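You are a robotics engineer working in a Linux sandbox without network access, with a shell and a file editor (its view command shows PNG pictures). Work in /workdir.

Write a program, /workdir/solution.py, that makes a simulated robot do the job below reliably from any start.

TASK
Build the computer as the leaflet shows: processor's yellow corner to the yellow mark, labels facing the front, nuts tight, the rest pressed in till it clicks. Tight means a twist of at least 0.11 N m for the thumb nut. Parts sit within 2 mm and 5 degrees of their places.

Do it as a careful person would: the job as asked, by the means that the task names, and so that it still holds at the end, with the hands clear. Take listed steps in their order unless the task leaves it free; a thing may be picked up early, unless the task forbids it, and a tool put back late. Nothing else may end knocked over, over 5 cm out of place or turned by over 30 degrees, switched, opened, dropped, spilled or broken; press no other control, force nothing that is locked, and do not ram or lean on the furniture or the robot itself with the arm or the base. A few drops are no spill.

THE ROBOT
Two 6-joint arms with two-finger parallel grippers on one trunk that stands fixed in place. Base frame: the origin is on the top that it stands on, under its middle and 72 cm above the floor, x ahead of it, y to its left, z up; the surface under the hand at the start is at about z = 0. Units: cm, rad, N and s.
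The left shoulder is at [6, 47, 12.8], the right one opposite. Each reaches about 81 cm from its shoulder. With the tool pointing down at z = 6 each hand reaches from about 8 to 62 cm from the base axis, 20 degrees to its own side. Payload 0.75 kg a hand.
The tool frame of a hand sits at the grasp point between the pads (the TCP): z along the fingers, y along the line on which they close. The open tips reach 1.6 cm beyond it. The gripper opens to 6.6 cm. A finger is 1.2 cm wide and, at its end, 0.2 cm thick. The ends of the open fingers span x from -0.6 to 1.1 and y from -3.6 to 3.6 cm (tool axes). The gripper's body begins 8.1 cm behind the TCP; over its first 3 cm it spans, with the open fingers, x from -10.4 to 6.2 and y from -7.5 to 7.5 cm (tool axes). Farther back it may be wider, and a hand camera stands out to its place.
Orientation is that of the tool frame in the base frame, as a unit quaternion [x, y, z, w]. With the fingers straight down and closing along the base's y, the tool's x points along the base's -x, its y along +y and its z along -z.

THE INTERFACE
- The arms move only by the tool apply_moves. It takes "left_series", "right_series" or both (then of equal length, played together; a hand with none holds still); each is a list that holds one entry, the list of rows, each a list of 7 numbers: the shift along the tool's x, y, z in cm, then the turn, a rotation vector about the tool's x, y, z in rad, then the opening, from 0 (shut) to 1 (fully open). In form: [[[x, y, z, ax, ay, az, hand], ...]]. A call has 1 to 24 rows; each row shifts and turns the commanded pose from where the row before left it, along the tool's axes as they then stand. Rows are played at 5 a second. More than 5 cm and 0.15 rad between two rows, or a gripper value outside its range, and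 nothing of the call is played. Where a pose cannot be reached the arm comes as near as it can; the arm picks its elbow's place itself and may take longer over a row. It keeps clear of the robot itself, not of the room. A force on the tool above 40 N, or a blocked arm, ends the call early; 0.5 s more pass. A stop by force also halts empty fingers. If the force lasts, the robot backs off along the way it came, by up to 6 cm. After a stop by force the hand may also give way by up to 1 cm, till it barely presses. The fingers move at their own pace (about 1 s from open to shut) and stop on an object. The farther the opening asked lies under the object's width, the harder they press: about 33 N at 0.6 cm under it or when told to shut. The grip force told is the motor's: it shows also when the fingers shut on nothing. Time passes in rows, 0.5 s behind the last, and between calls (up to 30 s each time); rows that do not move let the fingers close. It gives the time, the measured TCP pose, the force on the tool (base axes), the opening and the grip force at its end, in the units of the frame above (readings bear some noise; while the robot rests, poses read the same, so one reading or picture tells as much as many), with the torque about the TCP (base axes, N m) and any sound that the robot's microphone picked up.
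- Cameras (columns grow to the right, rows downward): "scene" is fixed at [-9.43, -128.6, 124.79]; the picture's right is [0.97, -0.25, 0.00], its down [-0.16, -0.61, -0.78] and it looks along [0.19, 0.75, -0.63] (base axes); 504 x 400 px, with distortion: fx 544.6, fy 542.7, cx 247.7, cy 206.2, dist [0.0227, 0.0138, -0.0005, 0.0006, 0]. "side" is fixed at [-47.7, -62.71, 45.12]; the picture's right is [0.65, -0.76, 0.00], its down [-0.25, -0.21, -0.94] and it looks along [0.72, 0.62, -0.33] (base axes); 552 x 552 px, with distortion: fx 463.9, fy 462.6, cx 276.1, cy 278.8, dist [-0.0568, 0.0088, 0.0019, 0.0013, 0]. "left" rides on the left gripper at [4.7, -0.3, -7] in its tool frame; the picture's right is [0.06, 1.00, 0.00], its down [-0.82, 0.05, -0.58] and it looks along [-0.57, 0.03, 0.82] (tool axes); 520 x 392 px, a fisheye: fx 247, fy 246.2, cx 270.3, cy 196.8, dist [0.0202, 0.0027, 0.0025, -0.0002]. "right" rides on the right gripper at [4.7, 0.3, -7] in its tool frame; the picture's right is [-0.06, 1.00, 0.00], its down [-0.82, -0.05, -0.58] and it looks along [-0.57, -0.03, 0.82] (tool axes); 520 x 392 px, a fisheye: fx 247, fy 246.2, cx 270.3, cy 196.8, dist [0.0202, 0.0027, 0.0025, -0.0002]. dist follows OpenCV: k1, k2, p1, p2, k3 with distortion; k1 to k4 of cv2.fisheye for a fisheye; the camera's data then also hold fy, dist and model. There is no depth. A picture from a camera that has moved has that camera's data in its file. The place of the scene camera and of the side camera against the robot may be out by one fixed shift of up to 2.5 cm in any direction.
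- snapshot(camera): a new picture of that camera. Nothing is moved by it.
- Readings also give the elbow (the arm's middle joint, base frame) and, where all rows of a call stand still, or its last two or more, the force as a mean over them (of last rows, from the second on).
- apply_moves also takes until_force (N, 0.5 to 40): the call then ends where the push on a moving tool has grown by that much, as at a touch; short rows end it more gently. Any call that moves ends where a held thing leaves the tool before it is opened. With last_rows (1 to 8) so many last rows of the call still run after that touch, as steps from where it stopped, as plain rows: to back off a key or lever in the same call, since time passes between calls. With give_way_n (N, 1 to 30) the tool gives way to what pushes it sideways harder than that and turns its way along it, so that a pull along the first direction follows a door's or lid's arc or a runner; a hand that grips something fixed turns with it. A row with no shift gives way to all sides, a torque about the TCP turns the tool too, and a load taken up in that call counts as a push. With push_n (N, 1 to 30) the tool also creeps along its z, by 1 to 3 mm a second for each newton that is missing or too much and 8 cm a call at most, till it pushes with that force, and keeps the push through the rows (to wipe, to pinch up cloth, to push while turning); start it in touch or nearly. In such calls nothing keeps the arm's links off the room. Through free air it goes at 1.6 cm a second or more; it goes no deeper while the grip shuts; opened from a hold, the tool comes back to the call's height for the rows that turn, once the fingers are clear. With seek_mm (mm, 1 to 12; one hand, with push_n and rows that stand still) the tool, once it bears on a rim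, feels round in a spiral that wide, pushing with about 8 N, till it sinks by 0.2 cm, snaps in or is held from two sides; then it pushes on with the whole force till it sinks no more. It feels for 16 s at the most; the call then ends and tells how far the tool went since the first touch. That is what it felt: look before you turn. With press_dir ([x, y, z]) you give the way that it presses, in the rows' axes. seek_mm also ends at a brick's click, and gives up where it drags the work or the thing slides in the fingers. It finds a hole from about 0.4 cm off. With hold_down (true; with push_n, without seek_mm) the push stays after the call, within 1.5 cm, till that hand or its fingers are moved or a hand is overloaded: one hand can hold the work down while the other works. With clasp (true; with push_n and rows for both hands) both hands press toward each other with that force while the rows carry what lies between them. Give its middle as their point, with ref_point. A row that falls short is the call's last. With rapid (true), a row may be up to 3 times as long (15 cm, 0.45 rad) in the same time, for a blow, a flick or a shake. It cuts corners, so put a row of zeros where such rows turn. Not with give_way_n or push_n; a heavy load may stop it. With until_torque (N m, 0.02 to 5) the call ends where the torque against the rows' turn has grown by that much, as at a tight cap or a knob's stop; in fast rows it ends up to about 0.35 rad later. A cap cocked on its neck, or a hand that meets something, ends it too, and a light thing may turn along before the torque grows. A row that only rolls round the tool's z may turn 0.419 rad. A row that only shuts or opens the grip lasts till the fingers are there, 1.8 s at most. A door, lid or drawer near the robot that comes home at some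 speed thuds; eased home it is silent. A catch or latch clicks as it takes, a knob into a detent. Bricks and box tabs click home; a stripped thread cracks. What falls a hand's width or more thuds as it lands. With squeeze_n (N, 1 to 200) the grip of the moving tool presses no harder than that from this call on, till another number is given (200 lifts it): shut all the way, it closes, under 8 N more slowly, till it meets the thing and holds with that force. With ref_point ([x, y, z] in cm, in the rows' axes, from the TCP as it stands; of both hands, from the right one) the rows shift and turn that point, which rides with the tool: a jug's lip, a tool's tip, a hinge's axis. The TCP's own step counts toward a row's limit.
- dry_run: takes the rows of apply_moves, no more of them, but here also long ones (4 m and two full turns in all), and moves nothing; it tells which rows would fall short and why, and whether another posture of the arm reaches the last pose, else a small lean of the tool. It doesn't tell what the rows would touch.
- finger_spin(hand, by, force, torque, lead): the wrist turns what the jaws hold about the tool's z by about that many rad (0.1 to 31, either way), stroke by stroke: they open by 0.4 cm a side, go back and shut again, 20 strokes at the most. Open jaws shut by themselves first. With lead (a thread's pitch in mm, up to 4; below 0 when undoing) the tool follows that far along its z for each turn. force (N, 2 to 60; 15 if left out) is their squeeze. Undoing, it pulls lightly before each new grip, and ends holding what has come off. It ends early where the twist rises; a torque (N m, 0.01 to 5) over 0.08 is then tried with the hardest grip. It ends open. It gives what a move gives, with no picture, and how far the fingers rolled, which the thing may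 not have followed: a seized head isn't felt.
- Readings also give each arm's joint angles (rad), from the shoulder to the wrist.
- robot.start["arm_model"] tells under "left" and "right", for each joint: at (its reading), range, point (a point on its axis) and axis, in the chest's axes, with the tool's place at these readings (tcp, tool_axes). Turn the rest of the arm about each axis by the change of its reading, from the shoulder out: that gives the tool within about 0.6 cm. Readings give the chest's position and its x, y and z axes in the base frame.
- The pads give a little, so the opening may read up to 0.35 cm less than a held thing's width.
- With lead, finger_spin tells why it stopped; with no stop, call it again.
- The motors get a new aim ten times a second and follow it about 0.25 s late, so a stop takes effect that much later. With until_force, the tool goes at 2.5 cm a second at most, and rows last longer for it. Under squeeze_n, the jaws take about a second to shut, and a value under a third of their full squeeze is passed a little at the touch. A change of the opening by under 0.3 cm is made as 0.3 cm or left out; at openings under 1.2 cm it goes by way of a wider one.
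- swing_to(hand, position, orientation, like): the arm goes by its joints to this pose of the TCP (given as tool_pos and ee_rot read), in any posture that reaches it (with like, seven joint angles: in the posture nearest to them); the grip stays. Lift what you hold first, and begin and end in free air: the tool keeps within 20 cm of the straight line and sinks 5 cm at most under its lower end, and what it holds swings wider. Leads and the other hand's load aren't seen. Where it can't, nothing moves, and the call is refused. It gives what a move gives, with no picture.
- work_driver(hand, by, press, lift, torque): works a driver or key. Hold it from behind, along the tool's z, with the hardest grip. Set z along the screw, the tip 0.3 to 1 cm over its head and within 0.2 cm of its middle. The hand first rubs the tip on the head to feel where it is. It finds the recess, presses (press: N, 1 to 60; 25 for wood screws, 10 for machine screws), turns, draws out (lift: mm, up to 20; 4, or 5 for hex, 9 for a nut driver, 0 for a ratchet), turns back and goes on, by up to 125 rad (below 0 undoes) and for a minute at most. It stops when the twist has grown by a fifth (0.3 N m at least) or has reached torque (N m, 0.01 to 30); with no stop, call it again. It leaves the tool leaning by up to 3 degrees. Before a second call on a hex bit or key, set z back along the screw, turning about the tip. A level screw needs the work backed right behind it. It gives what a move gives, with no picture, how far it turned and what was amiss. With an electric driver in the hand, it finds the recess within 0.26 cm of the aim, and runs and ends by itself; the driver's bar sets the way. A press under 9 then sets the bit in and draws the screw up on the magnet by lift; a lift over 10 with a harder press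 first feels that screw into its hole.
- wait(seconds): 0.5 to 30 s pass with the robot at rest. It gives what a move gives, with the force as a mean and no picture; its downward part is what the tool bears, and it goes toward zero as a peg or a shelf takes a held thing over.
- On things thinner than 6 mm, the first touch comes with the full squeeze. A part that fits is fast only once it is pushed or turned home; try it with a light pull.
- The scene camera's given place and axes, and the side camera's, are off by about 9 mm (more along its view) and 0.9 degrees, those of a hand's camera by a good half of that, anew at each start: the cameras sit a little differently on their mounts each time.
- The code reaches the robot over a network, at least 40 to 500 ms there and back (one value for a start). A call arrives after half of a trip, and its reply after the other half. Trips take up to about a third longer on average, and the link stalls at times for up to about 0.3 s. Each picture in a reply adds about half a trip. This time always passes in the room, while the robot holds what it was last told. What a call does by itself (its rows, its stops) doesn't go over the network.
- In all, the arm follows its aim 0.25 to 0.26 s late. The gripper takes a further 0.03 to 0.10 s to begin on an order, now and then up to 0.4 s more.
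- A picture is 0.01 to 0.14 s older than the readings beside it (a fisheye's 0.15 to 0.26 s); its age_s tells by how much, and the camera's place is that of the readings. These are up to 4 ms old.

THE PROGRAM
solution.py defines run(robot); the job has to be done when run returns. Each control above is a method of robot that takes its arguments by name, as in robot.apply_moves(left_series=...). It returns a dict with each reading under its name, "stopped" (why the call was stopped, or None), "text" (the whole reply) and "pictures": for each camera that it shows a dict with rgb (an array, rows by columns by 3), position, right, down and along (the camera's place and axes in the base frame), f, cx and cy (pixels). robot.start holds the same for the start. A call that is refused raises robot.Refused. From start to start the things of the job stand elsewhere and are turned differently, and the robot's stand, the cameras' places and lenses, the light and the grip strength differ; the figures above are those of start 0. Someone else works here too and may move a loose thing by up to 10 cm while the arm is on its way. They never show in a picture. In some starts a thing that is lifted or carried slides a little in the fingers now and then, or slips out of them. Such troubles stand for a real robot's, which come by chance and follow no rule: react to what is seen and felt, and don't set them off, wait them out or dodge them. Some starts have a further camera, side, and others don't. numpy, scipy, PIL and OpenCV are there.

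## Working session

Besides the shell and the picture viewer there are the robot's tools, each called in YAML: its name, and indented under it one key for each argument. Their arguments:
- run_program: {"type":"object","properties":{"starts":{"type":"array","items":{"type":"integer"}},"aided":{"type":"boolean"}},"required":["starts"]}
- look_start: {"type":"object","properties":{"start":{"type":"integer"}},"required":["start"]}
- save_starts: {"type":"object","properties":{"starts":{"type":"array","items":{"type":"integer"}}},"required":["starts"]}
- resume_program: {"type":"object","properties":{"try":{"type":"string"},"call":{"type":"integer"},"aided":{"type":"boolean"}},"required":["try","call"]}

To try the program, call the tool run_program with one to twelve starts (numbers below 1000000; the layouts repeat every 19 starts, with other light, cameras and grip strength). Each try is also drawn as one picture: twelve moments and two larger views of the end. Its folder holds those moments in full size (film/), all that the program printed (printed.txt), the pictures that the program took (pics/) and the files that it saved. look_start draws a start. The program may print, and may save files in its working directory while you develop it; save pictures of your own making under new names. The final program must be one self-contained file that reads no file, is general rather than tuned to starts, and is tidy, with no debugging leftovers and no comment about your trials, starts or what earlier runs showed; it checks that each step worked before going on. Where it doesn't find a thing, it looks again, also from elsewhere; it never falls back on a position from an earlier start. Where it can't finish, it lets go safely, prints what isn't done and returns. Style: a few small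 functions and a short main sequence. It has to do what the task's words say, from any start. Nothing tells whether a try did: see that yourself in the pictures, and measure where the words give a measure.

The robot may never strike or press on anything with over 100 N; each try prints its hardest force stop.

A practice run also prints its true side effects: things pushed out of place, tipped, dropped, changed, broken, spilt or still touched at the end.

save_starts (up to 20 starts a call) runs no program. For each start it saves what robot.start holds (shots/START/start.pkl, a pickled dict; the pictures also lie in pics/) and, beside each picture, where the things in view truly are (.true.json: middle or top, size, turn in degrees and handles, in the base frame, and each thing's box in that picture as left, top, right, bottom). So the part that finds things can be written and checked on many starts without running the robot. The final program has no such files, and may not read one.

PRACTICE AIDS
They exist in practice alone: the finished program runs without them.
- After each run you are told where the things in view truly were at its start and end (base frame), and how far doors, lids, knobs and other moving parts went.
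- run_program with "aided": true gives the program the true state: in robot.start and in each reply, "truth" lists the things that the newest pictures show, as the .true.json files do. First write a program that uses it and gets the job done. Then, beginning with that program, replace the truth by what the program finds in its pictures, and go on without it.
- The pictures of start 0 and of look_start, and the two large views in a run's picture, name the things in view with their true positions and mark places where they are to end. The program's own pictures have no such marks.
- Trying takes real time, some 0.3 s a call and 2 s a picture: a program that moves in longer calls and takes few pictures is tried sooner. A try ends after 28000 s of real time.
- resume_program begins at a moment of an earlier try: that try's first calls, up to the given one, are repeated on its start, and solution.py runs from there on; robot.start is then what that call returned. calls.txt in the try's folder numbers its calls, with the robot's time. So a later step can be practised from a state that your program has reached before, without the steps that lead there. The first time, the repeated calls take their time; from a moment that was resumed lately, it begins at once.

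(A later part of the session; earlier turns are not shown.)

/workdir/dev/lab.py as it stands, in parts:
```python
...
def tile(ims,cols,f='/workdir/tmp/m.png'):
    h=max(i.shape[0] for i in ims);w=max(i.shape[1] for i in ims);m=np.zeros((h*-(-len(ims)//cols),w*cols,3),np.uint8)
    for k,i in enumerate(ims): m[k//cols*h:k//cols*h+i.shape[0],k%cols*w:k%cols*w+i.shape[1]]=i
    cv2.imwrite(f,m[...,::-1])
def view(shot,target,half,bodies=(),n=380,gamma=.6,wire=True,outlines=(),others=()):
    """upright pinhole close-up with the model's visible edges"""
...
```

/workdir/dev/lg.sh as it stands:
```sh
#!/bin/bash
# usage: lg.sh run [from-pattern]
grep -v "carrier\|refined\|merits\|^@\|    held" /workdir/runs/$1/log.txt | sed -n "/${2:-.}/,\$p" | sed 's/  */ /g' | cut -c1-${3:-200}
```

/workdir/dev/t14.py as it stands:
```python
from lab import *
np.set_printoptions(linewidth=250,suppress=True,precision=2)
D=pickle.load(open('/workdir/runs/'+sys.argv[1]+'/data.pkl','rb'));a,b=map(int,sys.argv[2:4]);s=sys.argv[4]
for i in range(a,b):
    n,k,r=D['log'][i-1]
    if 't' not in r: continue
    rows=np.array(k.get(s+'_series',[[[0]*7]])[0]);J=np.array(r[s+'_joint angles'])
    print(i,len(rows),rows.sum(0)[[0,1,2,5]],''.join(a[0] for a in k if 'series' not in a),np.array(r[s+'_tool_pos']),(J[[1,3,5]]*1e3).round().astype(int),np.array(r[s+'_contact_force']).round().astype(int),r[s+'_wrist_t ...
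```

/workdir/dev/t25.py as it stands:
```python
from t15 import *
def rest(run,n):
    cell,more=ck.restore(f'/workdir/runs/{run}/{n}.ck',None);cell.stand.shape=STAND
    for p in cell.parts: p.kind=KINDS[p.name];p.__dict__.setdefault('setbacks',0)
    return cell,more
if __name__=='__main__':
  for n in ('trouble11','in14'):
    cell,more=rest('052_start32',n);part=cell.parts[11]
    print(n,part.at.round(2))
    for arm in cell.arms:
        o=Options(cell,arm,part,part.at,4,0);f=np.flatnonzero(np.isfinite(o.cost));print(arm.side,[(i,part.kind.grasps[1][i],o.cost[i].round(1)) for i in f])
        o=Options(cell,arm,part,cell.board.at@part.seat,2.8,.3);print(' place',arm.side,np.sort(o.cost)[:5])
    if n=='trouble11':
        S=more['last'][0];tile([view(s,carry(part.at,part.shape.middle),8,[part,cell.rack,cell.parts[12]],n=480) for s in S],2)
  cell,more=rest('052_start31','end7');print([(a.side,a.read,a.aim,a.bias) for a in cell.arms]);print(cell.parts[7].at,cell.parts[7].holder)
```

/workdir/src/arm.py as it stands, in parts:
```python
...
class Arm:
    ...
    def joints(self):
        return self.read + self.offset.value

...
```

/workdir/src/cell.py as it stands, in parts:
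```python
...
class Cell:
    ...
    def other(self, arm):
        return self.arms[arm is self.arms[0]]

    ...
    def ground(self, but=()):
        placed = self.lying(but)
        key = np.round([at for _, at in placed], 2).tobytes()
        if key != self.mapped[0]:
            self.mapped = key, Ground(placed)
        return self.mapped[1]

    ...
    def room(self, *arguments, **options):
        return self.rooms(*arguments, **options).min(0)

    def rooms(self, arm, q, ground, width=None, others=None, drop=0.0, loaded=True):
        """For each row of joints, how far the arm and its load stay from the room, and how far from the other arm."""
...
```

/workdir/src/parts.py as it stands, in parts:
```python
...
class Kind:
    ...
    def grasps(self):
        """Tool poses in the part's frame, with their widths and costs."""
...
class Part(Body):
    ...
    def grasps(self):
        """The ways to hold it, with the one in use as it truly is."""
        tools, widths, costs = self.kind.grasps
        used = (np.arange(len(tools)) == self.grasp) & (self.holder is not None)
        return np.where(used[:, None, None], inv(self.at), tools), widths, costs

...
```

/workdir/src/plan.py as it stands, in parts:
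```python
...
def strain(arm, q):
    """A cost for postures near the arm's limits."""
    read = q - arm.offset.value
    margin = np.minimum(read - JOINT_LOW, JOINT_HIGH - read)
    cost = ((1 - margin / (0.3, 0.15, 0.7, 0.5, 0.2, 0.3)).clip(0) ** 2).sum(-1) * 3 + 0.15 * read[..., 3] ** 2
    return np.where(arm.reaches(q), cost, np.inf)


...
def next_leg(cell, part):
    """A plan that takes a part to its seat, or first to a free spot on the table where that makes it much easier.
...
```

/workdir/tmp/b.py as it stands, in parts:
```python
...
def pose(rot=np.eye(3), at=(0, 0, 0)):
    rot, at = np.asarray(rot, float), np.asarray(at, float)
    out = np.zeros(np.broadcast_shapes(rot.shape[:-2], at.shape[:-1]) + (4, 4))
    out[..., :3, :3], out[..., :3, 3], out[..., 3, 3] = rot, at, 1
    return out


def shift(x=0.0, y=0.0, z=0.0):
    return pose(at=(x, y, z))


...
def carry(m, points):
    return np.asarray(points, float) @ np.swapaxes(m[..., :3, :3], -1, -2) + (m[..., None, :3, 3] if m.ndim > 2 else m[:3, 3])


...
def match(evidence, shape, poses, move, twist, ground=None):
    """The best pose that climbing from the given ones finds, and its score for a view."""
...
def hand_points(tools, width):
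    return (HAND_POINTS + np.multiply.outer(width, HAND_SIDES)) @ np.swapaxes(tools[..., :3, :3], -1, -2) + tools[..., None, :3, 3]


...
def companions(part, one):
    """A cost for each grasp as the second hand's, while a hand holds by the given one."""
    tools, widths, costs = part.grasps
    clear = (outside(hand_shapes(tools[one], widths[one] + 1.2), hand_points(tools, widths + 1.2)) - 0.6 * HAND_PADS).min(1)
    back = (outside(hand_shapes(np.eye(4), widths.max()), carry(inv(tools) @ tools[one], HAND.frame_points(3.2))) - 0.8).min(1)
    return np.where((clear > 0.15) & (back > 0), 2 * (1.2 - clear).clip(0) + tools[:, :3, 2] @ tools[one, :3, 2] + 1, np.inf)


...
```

```bash
cd /workdir; cat > dev/t33.py <<'EOF'
import re,glob,sys,numpy as np
name=sys.argv[1]
for f in sorted(glob.glob('/workdir/runs/0[345]*/log.txt')):
    on=False;out=[]
    for l in open(f):
        if re.match(r'^[a-z ]+ [lr]+ [\d.]+ tilt',l): on=l.startswith(name);on and out.append('\n   '+l.strip()[len(name):])
        if not on: continue
        if 'N [' in l:
            m=re.findall(r'(\d+)N \[([^\]]*)\]',l);v=np.array([x[1].split() for x in m],float);F=[int(x[0]) for x in m]
            last={f:z for f,z in zip(F,v[:,2])}
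            out.append(('hand ' if 'entered' in l else 'TIPS ')+f"xy({v[-1,0]:.2f},{v[-1,1]:.2f}) "+' '.join(f"{z*100:.0f}" for f,z in last.items())+(' CLICK%d'%F[-1] if 'CLICK' in l else ' -'))
        elif l.strip().startswith(('after','seen','!!')): out.append(re.sub(r'\s+',' ',l.strip())[:48])
    if out: print(f.split('/')[-2],' | '.join(out))
EOF
python dev/t33.py "memory stick" | cut -c1-330; grep -h "carrier board" runs/05*/log.txt | awk '{print $4}' | sort -n | head -12 | tr '\n' ' '
```

```text
038_start3 
    l 0.0 tilt 0 | 
    l 0.4 tilt 0 | seen [ 2.77 -0.22 26.72] | !! no way to hold the memory stick [None, None] | seen [ 2.55 -0.11 31.7 ] | !! no way to hold the memory stick [None, None] | seen [ 2.7 0.28 25.86] | !! no way to hold the memory stick [None, None] | !! the memory stick was not found [None, None] | seen [ 2.16 0.19 40.9 ] | !! no w
038_start5 
    l 0.0 tilt 0 | seen [ 0.45 0.84 92.59] | 
    rl 12.0 tilt 20 | seen [ 0.51 1.09 90.63] | !! no way to hold the memory stick [None, None] | seen [ 0.47 1.03 90.53] | !! no way to hold the memory stick [None, None] | seen [ 0.49 1.05 90.39] | !! no way to hold the memory stick [None, None] | seen [ 0.51 1.06 90. ] | !! no way to hold the memory stick [None, None] | seen 
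    l 0.0 tilt 0 | seen [ 0.75 1.04 72.29] | 
    lr 11.4 tilt 20 | !! the memory stick is not where it was [None, N | seen [ 0.05 0.8 80.11] | 
    rl 20.1 tilt 30 | !! the memory stick has slipped out [None, None] | seen [ 0.11 0.21 15.23] | 
    l 0.2 tilt 0 | seen [ 0.6 0.79 74.88] | 
    rl 13.7 tilt 30
041_start14 
    l 0.0 tilt 0 | hand xy(-0.06,0.02) 90 63 55 54 50 40 38 -3 CLICK28 | 
    l 0.4 tilt 0 | hand xy(-0.02,-0.02) 81 74 61 57 14 CLICK16
041_start5 
    l 0.0 tilt 0 | hand xy(0.01,-0.06) 62 45 42 30 1 CLICK16 | 
    l 0.4 tilt 0 | hand xy(-0.02,0.01) 92 59 52 45 39 38 34 16 - | TIPS xy(-0.08,-0.05) 33 31 31 33 33 5 CLICK20
046_start22 
    l 0.0 tilt 0 | hand xy(-0.00,-0.01) 80 41 34 -5 CLICK12 | 
    l 0.5 tilt 0 | hand xy(-0.03,-0.00) 94 88 53 48 44 36 36 -6 CLICK28
046_start23 
    l 0.4 tilt 10 | hand xy(-0.01,-0.03) 77 50 43 1 CLICK12 | 
    l 0.7 tilt 10 | hand xy(0.02,-0.01) 112 109 41 24 23 21 0 -55 CLICK28
051_start28 
    l 0.0 tilt 0 | hand xy(-0.11,-0.01) 66 56 56 55 55 54 54 49 - | after [-0.27 0.05 0.46 -0.34 0.66 0.16] | TIPS xy(-0.19,0.11) 23 -87 - | seen [ 2.45 -1.21 94.44] | !! no way to hold the memory stick [None, None] | seen [ 2.41 -1.4 96.55] | !! no way to hold the memory stick [None, None] | seen [ 2.45 -1.47 97.32] | !! no way
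052_start30 
    l 0.0 tilt 0 | hand xy(-0.07,-0.03) 109 73 59 12 CLICK12 | 
    l 0.4 tilt 0 | hand xy(-0.04,0.01) 100 68 61 54 41 41 40 -22 CLICK28
052_start32 
    l 0.0 tilt 0 | hand xy(-0.06,-0.03) 94 85 43 38 37 32 17 2 - | after [-0.03 -0.11 0.19 -1.5 -0.02 0.33] | TIPS xy(0.03,-0.05) 37 37 36 36 34 33 3 CLICK24 | 
    l 0.4 tilt 0 | hand xy(-0.02,-0.00) 94 57 33 2 CLICK12 | !! no way to hold the network card [None, None] | !! no way to hold the network card [None, None] | !! no way to hold the network card [None, None] | !! no way to hold the network card [None, None] | !! no way to hold the network card [None, None]
053_start37 
    l 0.0 tilt 0 | hand xy(0.02,0.08) 89 87 49 16 CLICK12 | 
    l 0.5 tilt 0 | hand xy(-0.03,-0.01) 81 58 41 33 -6 CLICK16
053_start47 
    l 0.0 tilt 0 | hand xy(-0.01,-0.06) 86 77 53 34 33 32 31 28 - | after [ 0.03 -0.08 0.3 -0.07 -0.31 -0.05] | !! the memory stick did not go in ['', '']
054_start52 
    l 0.0 tilt 0 | hand xy(-0.04,-0.04) 99 77 45 41 6 CLICK16 | 
    l 0.5 tilt 0 | hand xy(-0.03,0.02) 77 47 37 30 -5 CLICK16
054_start54 
    l 0.1 tilt 0 | hand xy(0.01,0.02) 102 70 55 46 40 38 37 35 - | after [ 0.03 0.02 0.36 0.14 -0.01 0.03] | !! the memory stick did not go in ['', ''] | 
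    l 0.0 tilt 0 | hand xy(-0.04,-0.01) 97 65 51 41 5 CLICK16 | 
    l 0.6 tilt 0 | hand xy(-0.08,0.01) 87 48 34 31 25 24 23 -39 CLICK28
054_start55 
    l 0.0 tilt 0 | hand xy(0.03,0.03) 102 62 40 37 29 29 29 28 - | after [ 0.03 0.02 0.26 -0.08 -0.2 -0.16] | !! the memory stick did not go in ['', ''] | 
    l 0.0 tilt 0 | hand xy(-0.06,-0.01) 109 46 45 42 41 41 40 40 - | after [-0.26 -0.21 0.53 -0.75 2.74 -0.63] | !! the memory stick did not go in ['', ''] | 
    l 0.0 tilt 3 | hand xy(0.04,-0.01) 94 58 53 48 48 48 48 47 - | after [ 0.08 0.03 0.44 0.05 -1.49 -0.17] | TIPS xy(0.04,0.02) 46 45 46 46 46 45 45 45 45 - | seen [0.25 0.54 5.89] | TIPS xy(0.11,0.07) 47 47 47 47 47 47 47 46 46 - | seen [0.14 0.51 0.55] | 
    l 0.0 tilt 0 | hand xy(-0.03,-0.00) 102 75 54 52 13 CLICK16 | 
    l 0.4 tilt 0 | !! the left hand was held up ['', ''] | 
    l 0.4 tilt 0 | !! the left hand was held up ['', ''] | !! no way to hold the memory stick ['', ''] | !! no way to hold the memory stick ['', ''] | !! no way to hold the memory stick ['', '']
054_start57 
    l 0.1 tilt 0 | hand xy(0.03,0.00) 108 103 68 39 -5 CLICK16 | 
    l 0.7 tilt 10 | hand xy(-0.03,0.02) 97 83 52 35 33 27 26 -16 CLICK28 | !! no way to hold the network card ['', '']
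0.06 0.18 0.19 0.25 0.41 0.48 0.51 0.52 0.54 0.55 0.55 0.55 
```

```bash
cd /workdir/dev; grep "over9\|trouble9\|let9\|over10\|let10" ../runs/054_start55/ck.txt ../runs/054_start54/ck.txt ../runs/053_start47/ck.txt | cut -d/ -f3- | tr '\n' ' '; echo; a=$(grep "^over9 " ../runs/054_start55/ck.txt | cut -d' ' -f2); python t14.py 054_start55 $a $((a+16)) left;  a=$(grep "^over10 " ../runs/054_start54/ck.txt | cut -d' ' -f2); python t14.py 054_start54 $a $((a+18)) left; a=$(grep "^over9b " ../runs/054_start54/ck.txt | cut -d' ' -f2); python t14.py 054_start54 $a $((a+12)) left
```

```text
054_start55/ck.txt:over9 1047 054_start55/ck.txt:trouble9 1063 054_start55/ck.txt:over9b 1083 054_start55/ck.txt:trouble9b 1102 054_start55/ck.txt:over9c 1128 054_start55/ck.txt:let9 1146 054_start55/ck.txt:over9d 1232 054_start55/ck.txt:let9b 1244 054_start54/ck.txt:over9 1180 054_start54/ck.txt:trouble9 1196 054_start54/ck.txt:over9b 1215 054_start54/ck.txt:let9 1228 054_start54/ck.txt:over10 1275 054_start54/ck.txt:let10 1291 053_start47/ck.txt:over9 1166 053_start47/ck.txt:trouble9 1183 
1048 3 [ 0.06 -0.12  0.79 -0.  ]  [28.35  5.94  7.25] [ 471 1424 1276] [ 2 -2  4] -0.01 0.48 
1049 2 [0.01 0.01 0.07 0.  ]  [28.33  5.92  7.16] [ 473 1424 1274] [1 0 6] 0.0 0.48 
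1050 2 [-0.12  0.07  0.5  -0.  ]  [28.4   6.02  6.82] [ 473 1438 1258] [ 2 -4  6] -0.03 0.48 
1051 2 [ 0.36 -0.14 -0.12 -0.  ]  [28.37  6.    6.76] [ 476 1435 1262] [-7 15  4] -0.03 0.48 
1052 2 [-0.46  0.21  0.95  0.  ]  [28.38  6.01  6.54] [ 475 1443 1250] [ 3 -3 13] -0.01 0.48 
1053 2 [ 0.29 -0.2  -0.23  0.  ]  [28.38  6.    6.54] [ 476 1443 1250] [-5  8 10] -0.01 0.48 
1054 2 [-0.1   0.06  0.4  -0.  ]  [28.39  5.99  6.51] [ 478 1438 1255] [-3  7 13] -0.01 0.48 
1055 2 [-0.46  0.28  0.93 -0.  ]  [28.39  5.99  6.43] [ 478 1443 1248] [ 3 -7 22] -0.04 0.48 
1056 2 [ 0.2  -0.13  0.05  0.  ]  [28.38  5.99  6.43] [ 478 1443 1248] [-3  7 20] -0.04 0.48 
1057 2 [-0.12  0.07  0.4  -0.  ]  [28.39  5.99  6.43] [ 478 1443 1248] [-6 11 22] -0.02 0.48 
1058 2 [-0.03  0.01  0.42 -0.  ]  [28.39  5.99  6.42] [ 480 1442 1248] [-4  8 29] 0.01 0.48 
1059 2 [ 0.45 -0.46 -3.49  0.  ]  [28.4   5.97  6.41] [ 480 1442 1248] [-4  5 -6] -0.02 0.48 
1060 1 [0 0 0 0] s [28.4   5.97  6.41] [ 480 1442 1250] [-4  5 -4] 0.0 0.48 
1276 3 [ 0.2  -0.03  1.84 -0.01]  [25.24  3.98  6.91] [ 435 1499 1155] [ 1 -2  4] 0.05 0.49 
1277 2 [-0.38  0.13 -0.31  0.  ]  [25.17  3.95  6.77] [ 438 1497 1157] [-5 12 -2] 0.03 0.49 
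1278 2 [ 0.09  0.26  0.12 -0.01]  [25.25  3.94  6.71] [ 443 1492 1161] [-6 13  1] 0.01 0.49 
1279 2 [ 0.56 -0.26  0.92 -0.  ]  [25.26  3.95  6.52] [ 443 1499 1152] [-1  1  6] -0.06 0.49 
1280 2 [-0.12  0.09  0.06 -0.  ]  [25.27  3.94  6.36] [ 447 1499 1150] [-5  8  6] -0.03 0.49 
1281 2 [ 0.15 -0.07  0.29 -0.  ]  [25.28  3.94  6.32] [ 447 1499 1148] [ 0  0 11] -0.03 0.49 
1282 2 [ 0.2  -0.09  0.47 -0.  ]  [25.29  3.95  6.18] [ 447 1504 1141] [ 1 -2 15] -0.05 0.49 
1283 2 [-0.39  0.17 -0.31 -0.  ]  [25.3   3.95  6.18] [ 447 1504 1141] [-4 10 11] -0.08 0.49 
1284 2 [ 0.14 -0.08  0.38  0.  ]  [25.31  3.94  6.15] [ 450 1501 1143] [-4 11 14] -0.05 0.49 
1285 2 [ 0.49 -0.45  0.88  0.  ]  [25.29  3.95  6.1 ] [ 449 1506 1138] [ 2 -5 25] -0.02 0.49 
1286 2 [-0.24  0.01  0.03  0.  ]  [25.29  3.95  6.09] [ 449 1506 1136] [-3  8 22] -0.07 0.49 
1287 2 [ 0.13 -0.11  0.39  0.  ]  [25.3   3.95  6.07] [ 452 1501 1145] [-5 14 24] -0.03 0.49 
1288 2 [ 0.57 -0.25  0.87  0.  ]  [25.18  3.93  5.45] [ 457 1511 1126] [ 0  4 27] -0.04 0.49 
1289 2 [-1.22  0.72 -3.25  0.  ]  [25.19  3.95  5.49] [ 457 1511 1127] [-4 13 -3] -0.04 0.49 
1290 3 [ 0.01  0.01 -0.03  0.  ]  [25.17  3.9   5.53] [ 457 1511 1127] [-2  4 -1] -0.04 1.48 
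1291 4 [-0.5   0.16 -4.31  0.  ]  [25.24  3.7   9.09] [ 422 1443 1230] [ 1 -2 -7] 0.02 1.48 
1292 1 [0 0 0 0]  [25.27  3.65  9.32] [ 419 1440 1230] [ 2 -3 -5] 0.0 1.48 
1216 3 [ 0.11 -0.06  0.75  0.  ]  [27.53  4.13  6.9 ] [ 468 1445 1185] [ 1 -2  6] 0.03 0.49 
1217 2 [-0.14 -0.26  0.06  0.  ]  [27.44  4.05  6.79] [ 469 1445 1183] [ 0 -2  4] 0.0 0.49 
1218 2 [ 0.08  0.27  0.06 -0.  ]  [27.41  4.06  6.74] [ 469 1447 1182] [-3  2  4] -0.01 0.49 
1219 2 [-0.14  0.08  0.18 -0.  ]  [27.42  4.04  6.62] [ 473 1447 1180] [-5  7  6] 0.01 0.49 
1220 2 [ 0.37 -0.18  0.47 -0.  ]  [27.45  4.05  6.42] [ 473 1452 1171] [ 2 -6  9] 0.01 0.49 
1221 2 [-0.07  0.03  0.12 -0.  ]  [27.45  4.05  6.41] [ 473 1452 1171] [ 0  0 10] 0.01 0.49 
1222 2 [ 0.16 -0.08  0.43 -0.  ]  [27.44  4.02  6.3 ] [ 475 1454 1169] [ 2 -6 13] 0.01 0.49 
1223 2 [ 0.04  0.03  0.12 -0.  ]  [27.44  4.03  6.28] [ 475 1454 1168] [ 0  0 14] -0.08 0.49 
1224 2 [ 0.16 -0.06  0.44 -0.  ]  [27.45  4.04  6.18] [ 476 1456 1166] [ 0 -4 18] -0.06 0.49 
1225 2 [ 0.14 -0.06  0.48 -0.  ]  [27.45  4.05  5.81] [ 483 1456 1161] [ 2 -3 19] -0.03 0.49 
1226 2 [-0.86  0.14 -2.22  0.01]  [27.46  4.06  5.83] [ 483 1456 1161] [ 4 -6  0] -0.01 0.49 
```

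```bash
cd /workdir; dev/lg.sh 054_start52 . 260 | sed -n '1,/^heat sink/p'; echo ======; dev/lg.sh 054_start57 . 260 | sed -n '1,/^coin/p'; echo ...; dev/lg.sh 054_start57 "^network\|network card" 260; echo ======;  dev/lg.sh 054_start54 "^network\|network card" 260
```

```text
 dot [0.97 0.3 ] [0. 0. 1.]
beeper l 0.4 tilt 0 
 lined 1 [ 0.02 0.01 -0.15] [0.4 0.2 0. ]
 entered [ 0.12 -0.17 0.1 ] 0N [ 0.12 -0.17 0.05] 4N [ 0.11 -0.16 0.04] 8N [ 0.13 -0.18 -0.07] CLICK 
coin cell r 3.2 tilt 0 relay
coin cell l 10.6 tilt 0 
 straddle -0.06 [0.07 0.04 0.25] 0N [-0.08 -0.05 0.42] 4N [-0.07 -0.03 0.4 ] 
 lined 1 [-0.05 0.01 -0.04] [0.5 0.1 0.1]
 entered [-0.07 -0.1 0.3 ]
 0N [ 0.07 -0.01 0.27] 4N [ 0.09 -0.02 0.26] 8N [ 0.1 -0.04 0.21] 12N [ 0.09 -0.05 0.19] 16N [ 0.09 -0.05 0.19] 20N [ 0.09 -0.05 0.19] 24N [ 0.08 -0.05 0.18] 28N [ 0.08 -0.05 0.17] 32N [ 0.07 -0.05 0.16] 
 seen [0.26 0.29 0.06]
 0N [-0.07 -0.04 0.28] 4N [-0.05 -0.05 0.27] 8N [-0.04 -0.07 0.26] 12N [-0.03 -0.06 0.22] 16N [-0.03 -0.06 0.2 ] 20N [-0.03 -0.06 0.19] 24N [-0.03 -0.06 0.18] 28N [-0.02 -0.06 0.16] 32N [-0.03 -0.06 0.16] 
 seen [0.24 0.34 0.05]
coin cell l 7.6 tilt 0 
 straddle 0.38 [-0. 0.04 -0.16] width 2.53
!! the coin cell was missed ['', '']
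 seen [0.23 0.33 0.04]
coin cell l 8.3 tilt 0 
 straddle 0.4 [-0. -0.02 -0.01] width 2.45
!! the coin cell was missed ['', '']
 seen [0.26 0.29 0.11]
coin cell l 12.1 tilt 0 
 straddle 0.33 [ 0.05 -0.05 -0.06] width 2.45
!! the coin cell was missed ['', '']
 seen [0.22 0.31 0.13]
coin cell l 11.0 tilt 0 
 straddle 0.35 [-0.01 0.03 -0.05] width 2.52
!! the coin cell was missed ['', '']
 seen [0.24 0.31 0.11]
coin cell l 12.3 tilt 0 
 straddle 0.34 [-0. 0.01 -0.15] width 2.45
!! the coin cell was missed ['', '']
processor r 0.7 tilt 10 
 lined 2 [ 0.02 0.01 -0.06] [-0.2 0.1 0.2]
 entered [-0.03 -0.02 0.03] 0N [-0.04 -0.02 0.05] 4N [-0.04 -0.02 0. ] 
!! no place for the left hand to go ['', '']
 seen [0.05 0.03 0.97]
heat sink r 0.8 tilt 20 
======
 ## ["right hand out of reach, approached as far as the arm can: row 7 (row 7: the arm would meet the robot's body; short by 0.0 cm and 0.122 rad)"] [ 14.07 -34.59 6.42] [ 1. -0.02 2.36 0.01 1.46 -2.09]
 ## off right [-1.38 -0.9 0.34] [0. 0. 0. 0. 0. 0.]
!! the right arm was stopped: None ['', '']
coin cell r 3.8 tilt 10 relay
...
!! no way to hold the network card ['', '']
graphics card l 0.3 tilt 10 
 lined 4 [-0.05 -0.04 -0.07] [ 0.1 0.1 -0. ]
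 entered [-0.03 0.02 0.49] 0N [-0.02 -0.03 0.31] 0N [-0.01 0. 0.2 ] 0N [-0.01 0. 0.16] 4N [-0.03 -0.01 0.07] 8N [ 0.02 -0.03 -0.01] CLICK 
network card lrl 15.6 tilt 0 
!! no place to pass the network card on ['', '']
 ## off left [ 1.32 -0.41 -0.3 ] [18.8 4.51 -8.19 -2.6 3.62 41.4 ]
!! no way to hold the network card ['', '']
 ## off left [ 1.48 -0.22 -0.74] [20.93 9.01 -1.15 -1.13 -2.4 39.82]
!! no way to hold the network card ['', '']
network card rl 9.5 tilt 0 
!! no place to pass the network card on ['', '']
drive r 0.0 tilt 0 
 ## off left [ 1. 0.55 -0.77] [16.44 9.01 -0.09 -2.31 2.89 31.1 ]
 lined 4 [-0.05 -0.02 0.05] [ 0.1 0.1 -0. ]
 entered [ 0.04 -0.03 2.02] 0N [ 0.02 -0.03 1.89] 0N [ 0.01 -0.02 1.65] 0N [ 0. -0.01 1.52] 0N [-0.01 0. 1.5 ] 4N [-0.04 -0.02 1.11] 4N [ 0. -0.01 0.86] 4N [-0.04 -0.02 0.56] 4N [-0.06 -0.02 0.47] 8N [-0.03 -0.09 0.24] 8N [-0. -0.07 0.02] 8N [ 0.01 -0.05 0.02]
drive r 0.0 tilt 0 
 lined 2 [0.01 0.05 0.02] [-0.1 -0.1 0.1]
 entered [-0.08 -0.03 1.85] 0N [-0.03 -0.02 1.76] 4N [-0.14 -0.04 1.38] 4N [-0.11 -0.02 0.9 ] 4N [-0.13 -0.02 0.71] 4N [-0.13 -0.02 0.7 ] 8N [-0.16 -0.09 0.31] 8N [-0.07 -0.04 0.03] 8N [-0.05 -0.04 0.03] 12N [-0.04 -0.04 0.02] 16N [-0.04 -0.04 0.01] 20N [-0.07
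======
network card lrl 15.0 tilt 10 
!! no place to pass the network card on ['', '']
!! no way to hold the network card ['', '']
network card lrl 14.8 tilt 10 
!! no place to pass the network card on ['', '']
network card lrl 14.8 tilt 10 
!! no place to pass the network card on ['', '']
network card lrl 14.9 tilt 0 
 lined 2 [ 0.05 -0.03 0.04] [-0.2 -0.2 -0.1]
 entered [-0.12 0.05 0.42] 0N [-0.01 -0.01 0.26] 0N [-0.02 0.03 0.2 ] 4N [-0.02 0.03 0.17] 8N [-0.02 0.02 0.15] 12N [-0.06 0.02 0.07] CLICK 
graphics card l 0.0 tilt 0 
 lined 1 [-0.01 -0.03 -0.07] [-0.2 -0.1 -0.1]
 entered [ 0.07 -0.08 0.56] 0N [ 0.06 -0.07 0.55] 4N [ 0.01 -0.04 0.36] 4N [ 0.03 -0.03 0.13] 4N [ 0.03 -0.04 0.12] 8N [ 0.07 -0.07 0.01] CLICK 
drive r 0.1 tilt 0 
 lined 1 [-0.01 0.01 -0.01] [ 0.2 0.1 -0.2]
 entered [-0.05 0. 2.01] 0N [0.04 0.05 1.87] 0N [0.04 0.04 1.83] 4N [ 0.01 -0.05 1.25] 4N [-0.05 -0.03 1.12] 4N [-0.05 -0.08 0.86] 4N [ 0.05 -0. 0.62] 4N [ 0.04 -0.02 0.16] 4N [ 0.01 -0.06 0.16] 8N [ 0.04 -0.03 0.16] 12N [ 0.02 -0.05 0.14] 16N [ 0.02 -0.05 0.1
drive r 0.0 tilt 0 
 lined 1 [ 0. -0.03 -0. ] [ 0.3 -0. -0.2]
 entered [ 0.01 -0.03 2.03] 0N [-0.01 -0.02 2.02] 4N [-0.04 0.01 1.85] 4N [-0.05 0.05 1.58] 4N [-0.06 0.01 1.45] 4N [-0.07 -0.01 1.31] 4N [-0.08 -0.05 1.01] 4N [-0.07 -0.04 0.75] 4N [-0.07 -0.03 0.53] 4N [-0.04 -0.03 0.26] 4N [-0.03 -0.05 0.15] 4N [-0.02 -0.06
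```

```bash
cd /workdir; grep -v "carrier\|refined\|merits\|    held" runs/054_start57/log.txt | head -24 | cut -c1-260; cat > dev/t34.py <<'EOF'
from t25 import *
cell,more=rest('054_start52','trouble1');part=cell.parts[1]
S=more['last'][0];t=carry(cell.board.at@part.seat,0*Z)
print(inv(cell.board.at@part.seat)@part.at)
tile([view(s,t,2.2,[part],n=400,wire=w) for w in (0,1) for s in S],len(S))
EOF
cd dev; python t34.py
```

```text
    ## ["right hand out of reach, approached as far as the arm can: row 7 (row 7: the arm would meet the robot's body; short by 0.0 cm and 0.122 rad)"] [ 14.07 -34.59   6.42] [ 1.   -0.02  2.36  0.01  1.46 -2.09]
    ## off right [-1.38 -0.9   0.34] [0. 0. 0. 0. 0. 0.]
!! the right arm was stopped: None ['', '']
@trouble0 160
coin cell r 3.8 tilt 10 relay
coin cell l 12.1 tilt 0 
    straddle -0.07 [-0.   -0.07  0.15]  0N [-0.01 -0.02  0.33]    4N [-0.02 -0.01  0.3 ]  
  lined 1 [ 0.01 -0.03  0.09] [-0.6 -0.   0.2]
@over1 229
    entered [-0.06 -0.    0.27]
@let1 233
  0N [ 0.01 -0.02  0.15]    4N [-0.03  0.01  0.08] CLICK 
@in1 246
    ## ["right hand out of reach, approached as far as the arm can: row 23 (row 23: the arm would meet the robot's body; short by 0.8 cm and 0.0 rad)"] [ 18.59 -41.65   7.25] [ 0.09  0.05  2.35  0.22  1.57 -0.14]
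!! the right arm was stopped: None ['', '']
@trouble0b 251
    ## ["right hand out of reach, approached as far as the arm can: row 8 (row 8: the arm would meet the robot's body; short by 0.3 cm and 0.087 rad)"] [ 15.17 -35.92   6.81] [ 0.97 -0.03  2.36 -0.06  1.48  0.71]
    ## off right [ 0.38 -1.65 -1.06] [0. 0. 0. 0. 0. 0.]
!! the right arm was stopped: None ['', '']
@trouble0c 256
    dot [0.81 0.3 ] [0. 0. 1.]
beeper r 2.3 tilt 30 relay
    dot [0.99 0.3 ] [0. 0. 1.]
beeper l 1.3 tilt 0 
[[-0.5  -0.86  0.   -0.17]
 [ 0.86 -0.5   0.   -0.18]
 [-0.    0.    1.    0.35]
 [ 0.    0.    0.    1.  ]]
```

View /workdir/tmp/m.png

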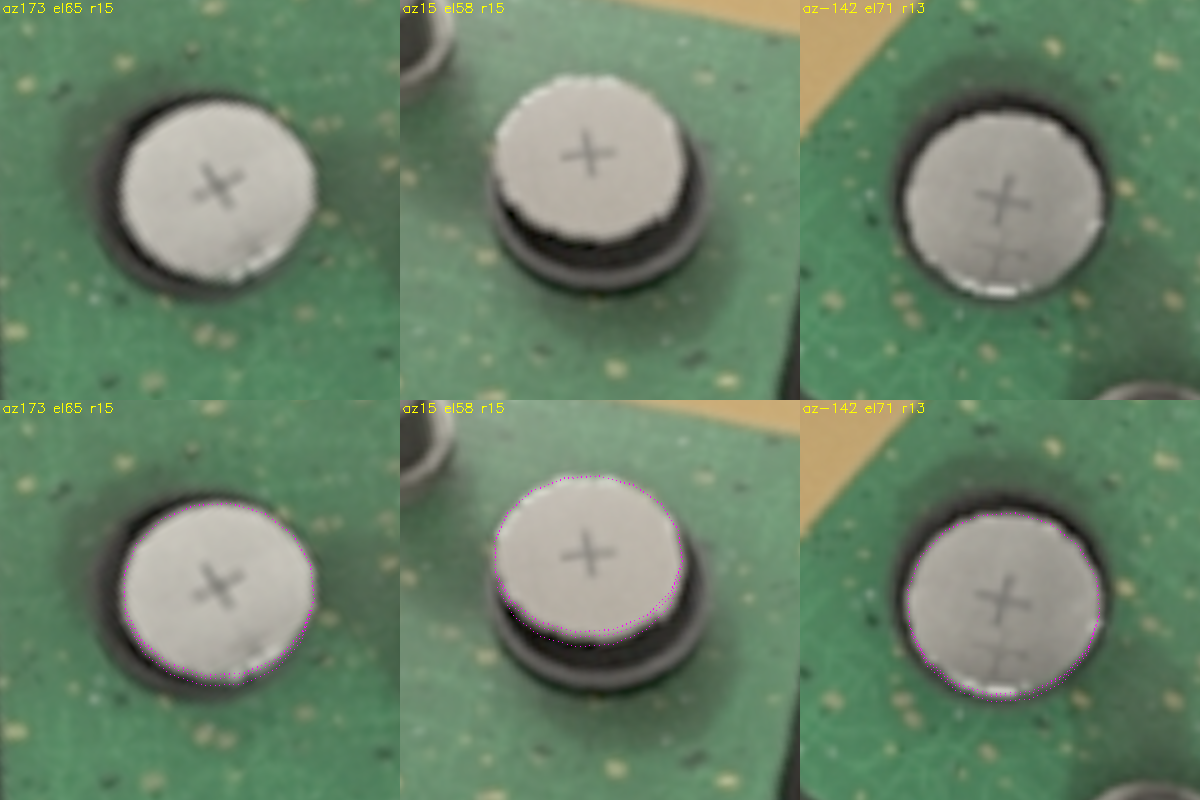

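```bash
cd /workdir/dev; cat > t35.py <<'EOF'
from t25 import *
for n in ('trouble0','trouble0b','trouble0c'):
    cell,_=rest('054_start57',n);arm=cell.arms[1]
    P=hand_points(arm.tool,arm.width);d=np.hypot(P[:,0]-6,P[:,1]+47);i=np.argsort(d)[:3]
    print(n,arm.read,cell.rooms(arm,arm.joints[None],cell.ground()).T,d[i],P[i,2],HAND_POINTS[i])
for run in('054_start57','054_start54'):
  for n in ('trouble11','trouble11b','trouble11c','trouble11d','trouble11e'):
    try: cell,_=rest(run,n)
    except FileNotFoundError: continue
    part=cell.parts[11];print(run,n,part.holder and part.holder.side,part.grasp)
    if not part.holder: continue
    T=inv(part.at);G=part.kind.grasps[0][part.grasp];print('  tips',carry(T,TIP),T[:3,2],T[:3,1],'nominal',carry(G,TIP),G[:3,2],part.kind.grasps[1][part.grasp])
    c=companions(part,part.grasp);print('  mates',[(i,part.kind.grasps[1][i]) for i in np.flatnonzero(np.isfinite(c))][:30])
EOF
python t35.py
```

```text
trouble0 [ 1.   -0.02  2.36  0.01  1.46 -2.09] [[ 1.5  34.73]] [11.55 11.58 11.63] [7.67 7.   8.26] [[-0.34  0.38  1.1 ]
 [-0.15  0.    1.61]
 [-0.53  0.61  0.58]]
trouble0b [ 0.09  0.05  2.35  0.22  1.57 -0.14] [[ 1.5  45.41]] [11.13 11.37 11.41] [6.12 6.45 6.52] [[ 0.84 -0.    1.61]
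 [ 0.94 -0.38  1.1 ]
 [ 0.94 -0.05  1.1 ]]
trouble0c [ 0.97 -0.03  2.36 -0.06  1.48  0.71] [[ 1.5  37.39]] [11.7  11.82 11.9 ] [7.45 8.07 7.92] [[ 0.84 -0.    1.61]
 [ 0.94 -0.38  1.1 ]
 [ 0.94 -0.05  1.1 ]]
054_start57 trouble11 None None
054_start57 trouble11b right 226
  tips [-2.07  0.02  2.37] [0.5  0.01 0.87] [ 0.01 -1.   -0.  ] nominal [-2.2   0.    2.39] [0.5  0.   0.87] 0.16
  mates [(np.int64(10), np.float64(0.16)), (np.int64(11), np.float64(0.16)), (np.int64(12), np.float64(0.16)), (np.int64(13), np.float64(0.16)), (np.int64(14), np.float64(0.16)), (np.int64(15), np.float64(0.16)), (np.int64(16), np.float64(0.16)), (np.int64(17), np.float64(0.16)), (np.int64(18), np.float64(0.16)), (np.int64(19), np.float64(0.16)), (np.int64(20), np.float64(0.16)), (np.int64(21), np.float64(0.16)), (np.int64(32), np.float64(0.16)), (np.int64(33), np.float64(0.16)), (np.int64(34), np.float64(0.16)), (np.int64(35), np.float64(0.16)), (np.int64(36), np.float64(0.16)), (np.int64(37), np.float64(0.16)), (np.int64(38), np.float64(0.16)), (np.int64(39), np.float64(0.16)), (np.int64(40), np.float64(0.16)), (np.int64(41), np.float64(0.16)), (np.int64(42), np.float64(0.16)), (np.int64(52), np.float64(0.16)), (np.int64(53), np.float64(0.16)), (np.int64(54), np.float64(0.16)), (np.int64(55), np.float64(0.16)), (np.int64(56), np.float64(0.16)), (np.int64(57), np.float64(0.16)), (np.int64(58), np.float64(0.16))]
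054_start57 trouble11c right 226
  tips [-2.12 -0.01  2.45] [0.49 0.   0.87] [ 0. -1.  0.] nominal [-2.2   0.    2.39] [0.5  0.   0.87] 0.16
  mates [(np.int64(10), np.float64(0.16)), (np.int64(11), np.float64(0.16)), (np.int64(12), np.float64(0.16)), (np.int64(13), np.float64(0.16)), (np.int64(14), np.float64(0.16)), (np.int64(15), np.float64(0.16)), (np.int64(16), np.float64(0.16)), (np.int64(17), np.float64(0.16)), (np.int64(18), np.float64(0.16)), (np.int64(19), np.float64(0.16)), (np.int64(20), np.float64(0.16)), (np.int64(21), np.float64(0.16)), (np.int64(32), np.float64(0.16)), (np.int64(33), np.float64(0.16)), (np.int64(34), np.float64(0.16)), (np.int64(35), np.float64(0.16)), (np.int64(36), np.float64(0.16)), (np.int64(37), np.float64(0.16)), (np.int64(38), np.float64(0.16)), (np.int64(39), np.float64(0.16)), (np.int64(40), np.float64(0.16)), (np.int64(41), np.float64(0.16)), (np.int64(42), np.float64(0.16)), (np.int64(52), np.float64(0.16)), (np.int64(53), np.float64(0.16)), (np.int64(54), np.float64(0.16)), (np.int64(55), np.float64(0.16)), (np.int64(56), np.float64(0.16)), (np.int64(57), np.float64(0.16)), (np.int64(58), np.float64(0.16))]
054_start57 trouble11d right 226
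  tips [-2.06 -0.01  2.42] [ 0.5  -0.    0.87] [-0. -1. -0.] nominal [-2.2   0.    2.39] [0.5  0.   0.87] 0.16
  mates [(np.int64(10), np.float64(0.16)), (np.int64(11), np.float64(0.16)), (np.int64(12), np.float64(0.16)), (np.int64(13), np.float64(0.16)), (np.int64(14), np.float64(0.16)), (np.int64(15), np.float64(0.16)), (np.int64(16), np.float64(0.16)), (np.int64(17), np.float64(0.16)), (np.int64(18), np.float64(0.16)), (np.int64(19), np.float64(0.16)), (np.int64(20), np.float64(0.16)), (np.int64(21), np.float64(0.16)), (np.int64(32), np.float64(0.16)), (np.int64(33), np.float64(0.16)), (np.int64(34), np.float64(0.16)), (np.int64(35), np.float64(0.16)), (np.int64(36), np.float64(0.16)), (np.int64(37), np.float64(0.16)), (np.int64(38), np.float64(0.16)), (np.int64(39), np.float64(0.16)), (np.int64(40), np.float64(0.16)), (np.int64(41), np.float64(0.16)), (np.int64(42), np.float64(0.16)), (np.int64(52), np.float64(0.16)), (np.int64(53), np.float64(0.16)), (np.int64(54), np.float64(0.16)), (np.int64(55), np.float64(0.16)), (np.int64(56), np.float64(0.16)), (np.int64(57), np.float64(0.16)), (np.int64(58), np.float64(0.16))]
054_start57 trouble11e right 226
  tips [-2.04 -0.01  2.42] [ 0.5  -0.    0.87] [-0. -1.  0.] nominal [-2.2   0.    2.39] [0.5  0.   0.87] 0.16
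  mates [(np.int64(10), np.float64(0.16)), (np.int64(11), np.float64(0.16)), (np.int64(12), np.float64(0.16)), (np.int64(13), np.float64(0.16)), (np.int64(14), np.float64(0.16)), (np.int64(15), np.float64(0.16)), (np.int64(16), np.float64(0.16)), (np.int64(17), np.float64(0.16)), (np.int64(18), np.float64(0.16)), (np.int64(19), np.float64(0.16)), (np.int64(20), np.float64(0.16)), (np.int64(21), np.float64(0.16)), (np.int64(32), np.float64(0.16)), (np.int64(33), np.float64(0.16)), (np.int64(34), np.float64(0.16)), (np.int64(35), np.float64(0.16)), (np.int64(36), np.float64(0.16)), (np.int64(37), np.float64(0.16)), (np.int64(38), np.float64(0.16)), (np.int64(39), np.float64(0.16)), (np.int64(40), np.float64(0.16)), (np.int64(41), np.float64(0.16)), (np.int64(42), np.float64(0.16)), (np.int64(52), np.float64(0.16)), (np.int64(53), np.float64(0.16)), (np.int64(54), np.float64(0.16)), (np.int64(55), np.float64(0.16)), (np.int64(56), np.float64(0.16)), (np.int64(57), np.float64(0.16)), (np.int64(58), np.float64(0.16))]
054_start54 trouble11 left 260
  tips [1.34 0.94 2.81] [-0.17  0.99  0.01] [ 0.   -0.01  1.  ] nominal [1.37 0.74 2.82] [-0.17  0.98  0.  ] 5.58
  mates [(np.int64(3), np.float64(0.16)), (np.int64(4), np.float64(0.16)), (np.int64(5), np.float64(0.16)), (np.int64(6), np.float64(0.16)), (np.int64(7), np.float64(0.16)), (np.int64(8), np.float64(0.16)), (np.int64(9), np.float64(0.16)), (np.int64(10), np.float64(0.16)), (np.int64(11), np.float64(0.16)), (np.int64(12), np.float64(0.16)), (np.int64(13), np.float64(0.16)), (np.int64(14), np.float64(0.16)), (np.int64(24), np.float64(0.16)), (np.int64(25), np.float64(0.16)), (np.int64(26), np.float64(0.16)), (np.int64(27), np.float64(0.16)), (np.int64(28), np.float64(0.16)), (np.int64(29), np.float64(0.16)), (np.int64(30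), np.float64(0.16)), (np.int64(31), np.float64(0.16)), (np.int64(32), np.float64(0.16)), (np.int64(33), np.float64(0.16)), (np.int64(34), np.float64(0.16)), (np.int64(35), np.float64(0.16)), (np.int64(45), np.float64(0.16)), (np.int64(46), np.float64(0.16)), (np.int64(47), np.float64(0.16)), (np.int64(48), np.float64(0.16)), (np.int64(49), np.float64(0.16)), (np.int64(50), np.float64(0.16))]
054_start54 trouble11b left 260
  tips [1.33 0.96 2.81] [-0.17  0.99  0.01] [ 0.   -0.01  1.  ] nominal [1.37 0.74 2.82] [-0.17  0.98  0.  ] 5.58
  mates [(np.int64(3), np.float64(0.16)), (np.int64(4), np.float64(0.16)), (np.int64(5), np.float64(0.16)), (np.int64(6), np.float64(0.16)), (np.int64(7), np.float64(0.16)), (np.int64(8), np.float64(0.16)), (np.int64(9), np.float64(0.16)), (np.int64(10), np.float64(0.16)), (np.int64(11), np.float64(0.16)), (np.int64(12), np.float64(0.16)), (np.int64(13), np.float64(0.16)), (np.int64(14), np.float64(0.16)), (np.int64(24), np.float64(0.16)), (np.int64(25), np.float64(0.16)), (np.int64(26), np.float64(0.16)), (np.int64(27), np.float64(0.16)), (np.int64(28), np.float64(0.16)), (np.int64(29), np.float64(0.16)), (np.int64(30), np.float64(0.16)), (np.int64(31), np.float64(0.16)), (np.int64(32), np.float64(0.16)), (np.int64(33), np.float64(0.16)), (np.int64(34), np.float64(0.16)), (np.int64(35), np.float64(0.16)), (np.int64(45), np.float64(0.16)), (np.int64(46), np.float64(0.16)), (np.int64(47), np.float64(0.16)), (np.int64(48), np.float64(0.16)), (np.int64(49), np.float64(0.16)), (np.int64(50), np.float64(0.16))]
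054_start54 trouble11c left 260
  tips [1.33 0.96 2.81] [-0.17  0.99  0.01] [ 0.   -0.01  1.  ] nominal [1.37 0.74 2.82] [-0.17  0.98  0.  ] 5.58
  mates [(np.int64(3), np.float64(0.16)), (np.int64(4), np.float64(0.16)), (np.int64(5), np.float64(0.16)), (np.int64(6), np.float64(0.16)), (np.int64(7), np.float64(0.16)), (np.int64(8), np.float64(0.16)), (np.int64(9), np.float64(0.16)), (np.int64(10), np.float64(0.16)), (np.int64(11), np.float64(0.16)), (np.int64(12), np.float64(0.16)), (np.int64(13), np.float64(0.16)), (np.int64(14), np.float64(0.16)), (np.int64(24), np.float64(0.16)), (np.int64(25), np.float64(0.16)), (np.int64(26), np.float64(0.16)), (np.int64(27), np.float64(0.16)), (np.int64(28), np.float64(0.16)), (np.int64(29), np.float64(0.16)), (np.int64(30), np.float64(0.16)), (np.int64(31), np.float64(0.16)), (np.int64(32), np.float64(0.16)), (np.int64(33), np.float64(0.16)), (np.int64(34), np.float64(0.16)), (np.int64(35), np.float64(0.16)), (np.int64(45), np.float64(0.16)), (np.int64(46), np.float64(0.16)), (np.int64(47), np.float64(0.16)), (np.int64(48), np.float64(0.16)), (np.int64(49), np.float64(0.16)), (np.int64(50), np.float64(0.16))]
054_start54 trouble11d left 260
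  tips [1.34 0.96 2.81] [-0.17  0.99  0.01] [ 0.   -0.01  1.  ] nominal [1.37 0.74 2.82] [-0.17  0.98  0.  ] 5.58
  mates [(np.int64(3), np.float64(0.16)), (np.int64(4), np.float64(0.16)), (np.int64(5), np.float64(0.16)), (np.int64(6), np.float64(0.16)), (np.int64(7), np.float64(0.16)), (np.int64(8), np.float64(0.16)), (np.int64(9), np.float64(0.16)), (np.int64(10), np.float64(0.16)), (np.int64(11), np.float64(0.16)), (np.int64(12), np.float64(0.16)), (np.int64(13), np.float64(0.16)), (np.int64(14), np.float64(0.16)), (np.int64(24), np.float64(0.16)), (np.int64(25), np.float64(0.16)), (np.int64(26), np.float64(0.16)), (np.int64(27), np.float64(0.16)), (np.int64(28), np.float64(0.16)), (np.int64(29), np.float64(0.16)), (np.int64(30), np.float64(0.16)), (np.int64(31), np.float64(0.16)), (np.int64(32), np.float64(0.16)), (np.int64(33), np.float64(0.16)), (np.int64(34), np.float64(0.16)), (np.int64(35), np.float64(0.16)), (np.int64(45), np.float64(0.16)), (np.int64(46), np.float64(0.16)), (np.int64(47), np.float64(0.16)), (np.int64(48), np.float64(0.16)), (np.int64(49), np.float64(0.16)), (np.int64(50), np.float64(0.16))]
```

```bash
cd /workdir/dev; cat > t36.py <<'EOF'
from t25 import *
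import plan as P
def meeting(cell, part, giver, held, taken):
    taker, n = cell.other(giver), 3000
    poses = pose(Rotation.random(n, random_state=RANDOM).as_matrix(), RANDOM.uniform((14, -8, 13), (34, 8, 24), (n, 3))) @ shift(*-part.shape.middle)
    joints = {arm: np.array([arm.ik(poses @ grasp @ shift(z=back)) for back in (0, -5)]) for arm, grasp in ((giver, held), (taker, taken))}
    cost = sum(strain(arm, q).max(0) for arm, q in joints.items()) + 0.1 * poses[:, 2, 3]
    ok=[i for i in np.argsort(cost)[:40] if np.isfinite(cost[i]) and all(cell.room(arm, q[:, i], cell.ground([part]), 4.0, [], 2.0, False).min() > 1 for arm, q in joints.items())]
    print(f"[{giver.side[0]} {np.degrees(np.arccos(held[:3,2]@taken[:3,2])):.0f}deg fin{np.isfinite(cost).sum()} ok{len(ok)} c{cost[ok[0]] if ok else 0:.1f}]",end='')
    return poses[ok[0]] if ok else None
P.meeting=meeting
for run,n in(('054_start57','in12'),('054_start57','trouble11c'),('054_start54','in10'),('054_start54','trouble11b')):
    cell,_=rest(run,n);part=cell.parts[11];print(run,n);t=time.time()
    try: p,f=next_leg(cell,part);print('\n  ->',[(a.side[0],int(i)) for a,i in p.chain],p.cost,time.time()-t)
    except Trouble as e: print(e,time.time()-t)
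EOF
python t36.py
```

```text
054_start57 in12
[l 109deg fin408 ok6 c2.2][r 150deg fin527 ok1 c2.4]
  -> [('l', 263), ('r', 226), ('l', 38)] 15.588207585687194 2.5377445220947266
054_start57 trouble11c
[r 151deg fin507 ok0 c0.0][r 151deg fin507 ok1 c2.2]
  -> [('r', 226), ('l', 18)] 9.528750682783183 0.48641538619995117
054_start54 in10
[l 170deg fin563 ok2 c2.5][r 93deg fin429 ok11 c1.4]
  -> [('l', 285), ('r', 482), ('l', 19)] 15.05789440855862 2.2520508766174316
054_start54 trouble11b
[l 170deg fin546 ok0 c0.0][l 93deg fin397 ok13 c1.9][r 160deg fin539 ok3 c2.1]
  -> [('l', 260), ('r', 199), ('l', 38)] 14.911486680217577 1.0113892555236816
```

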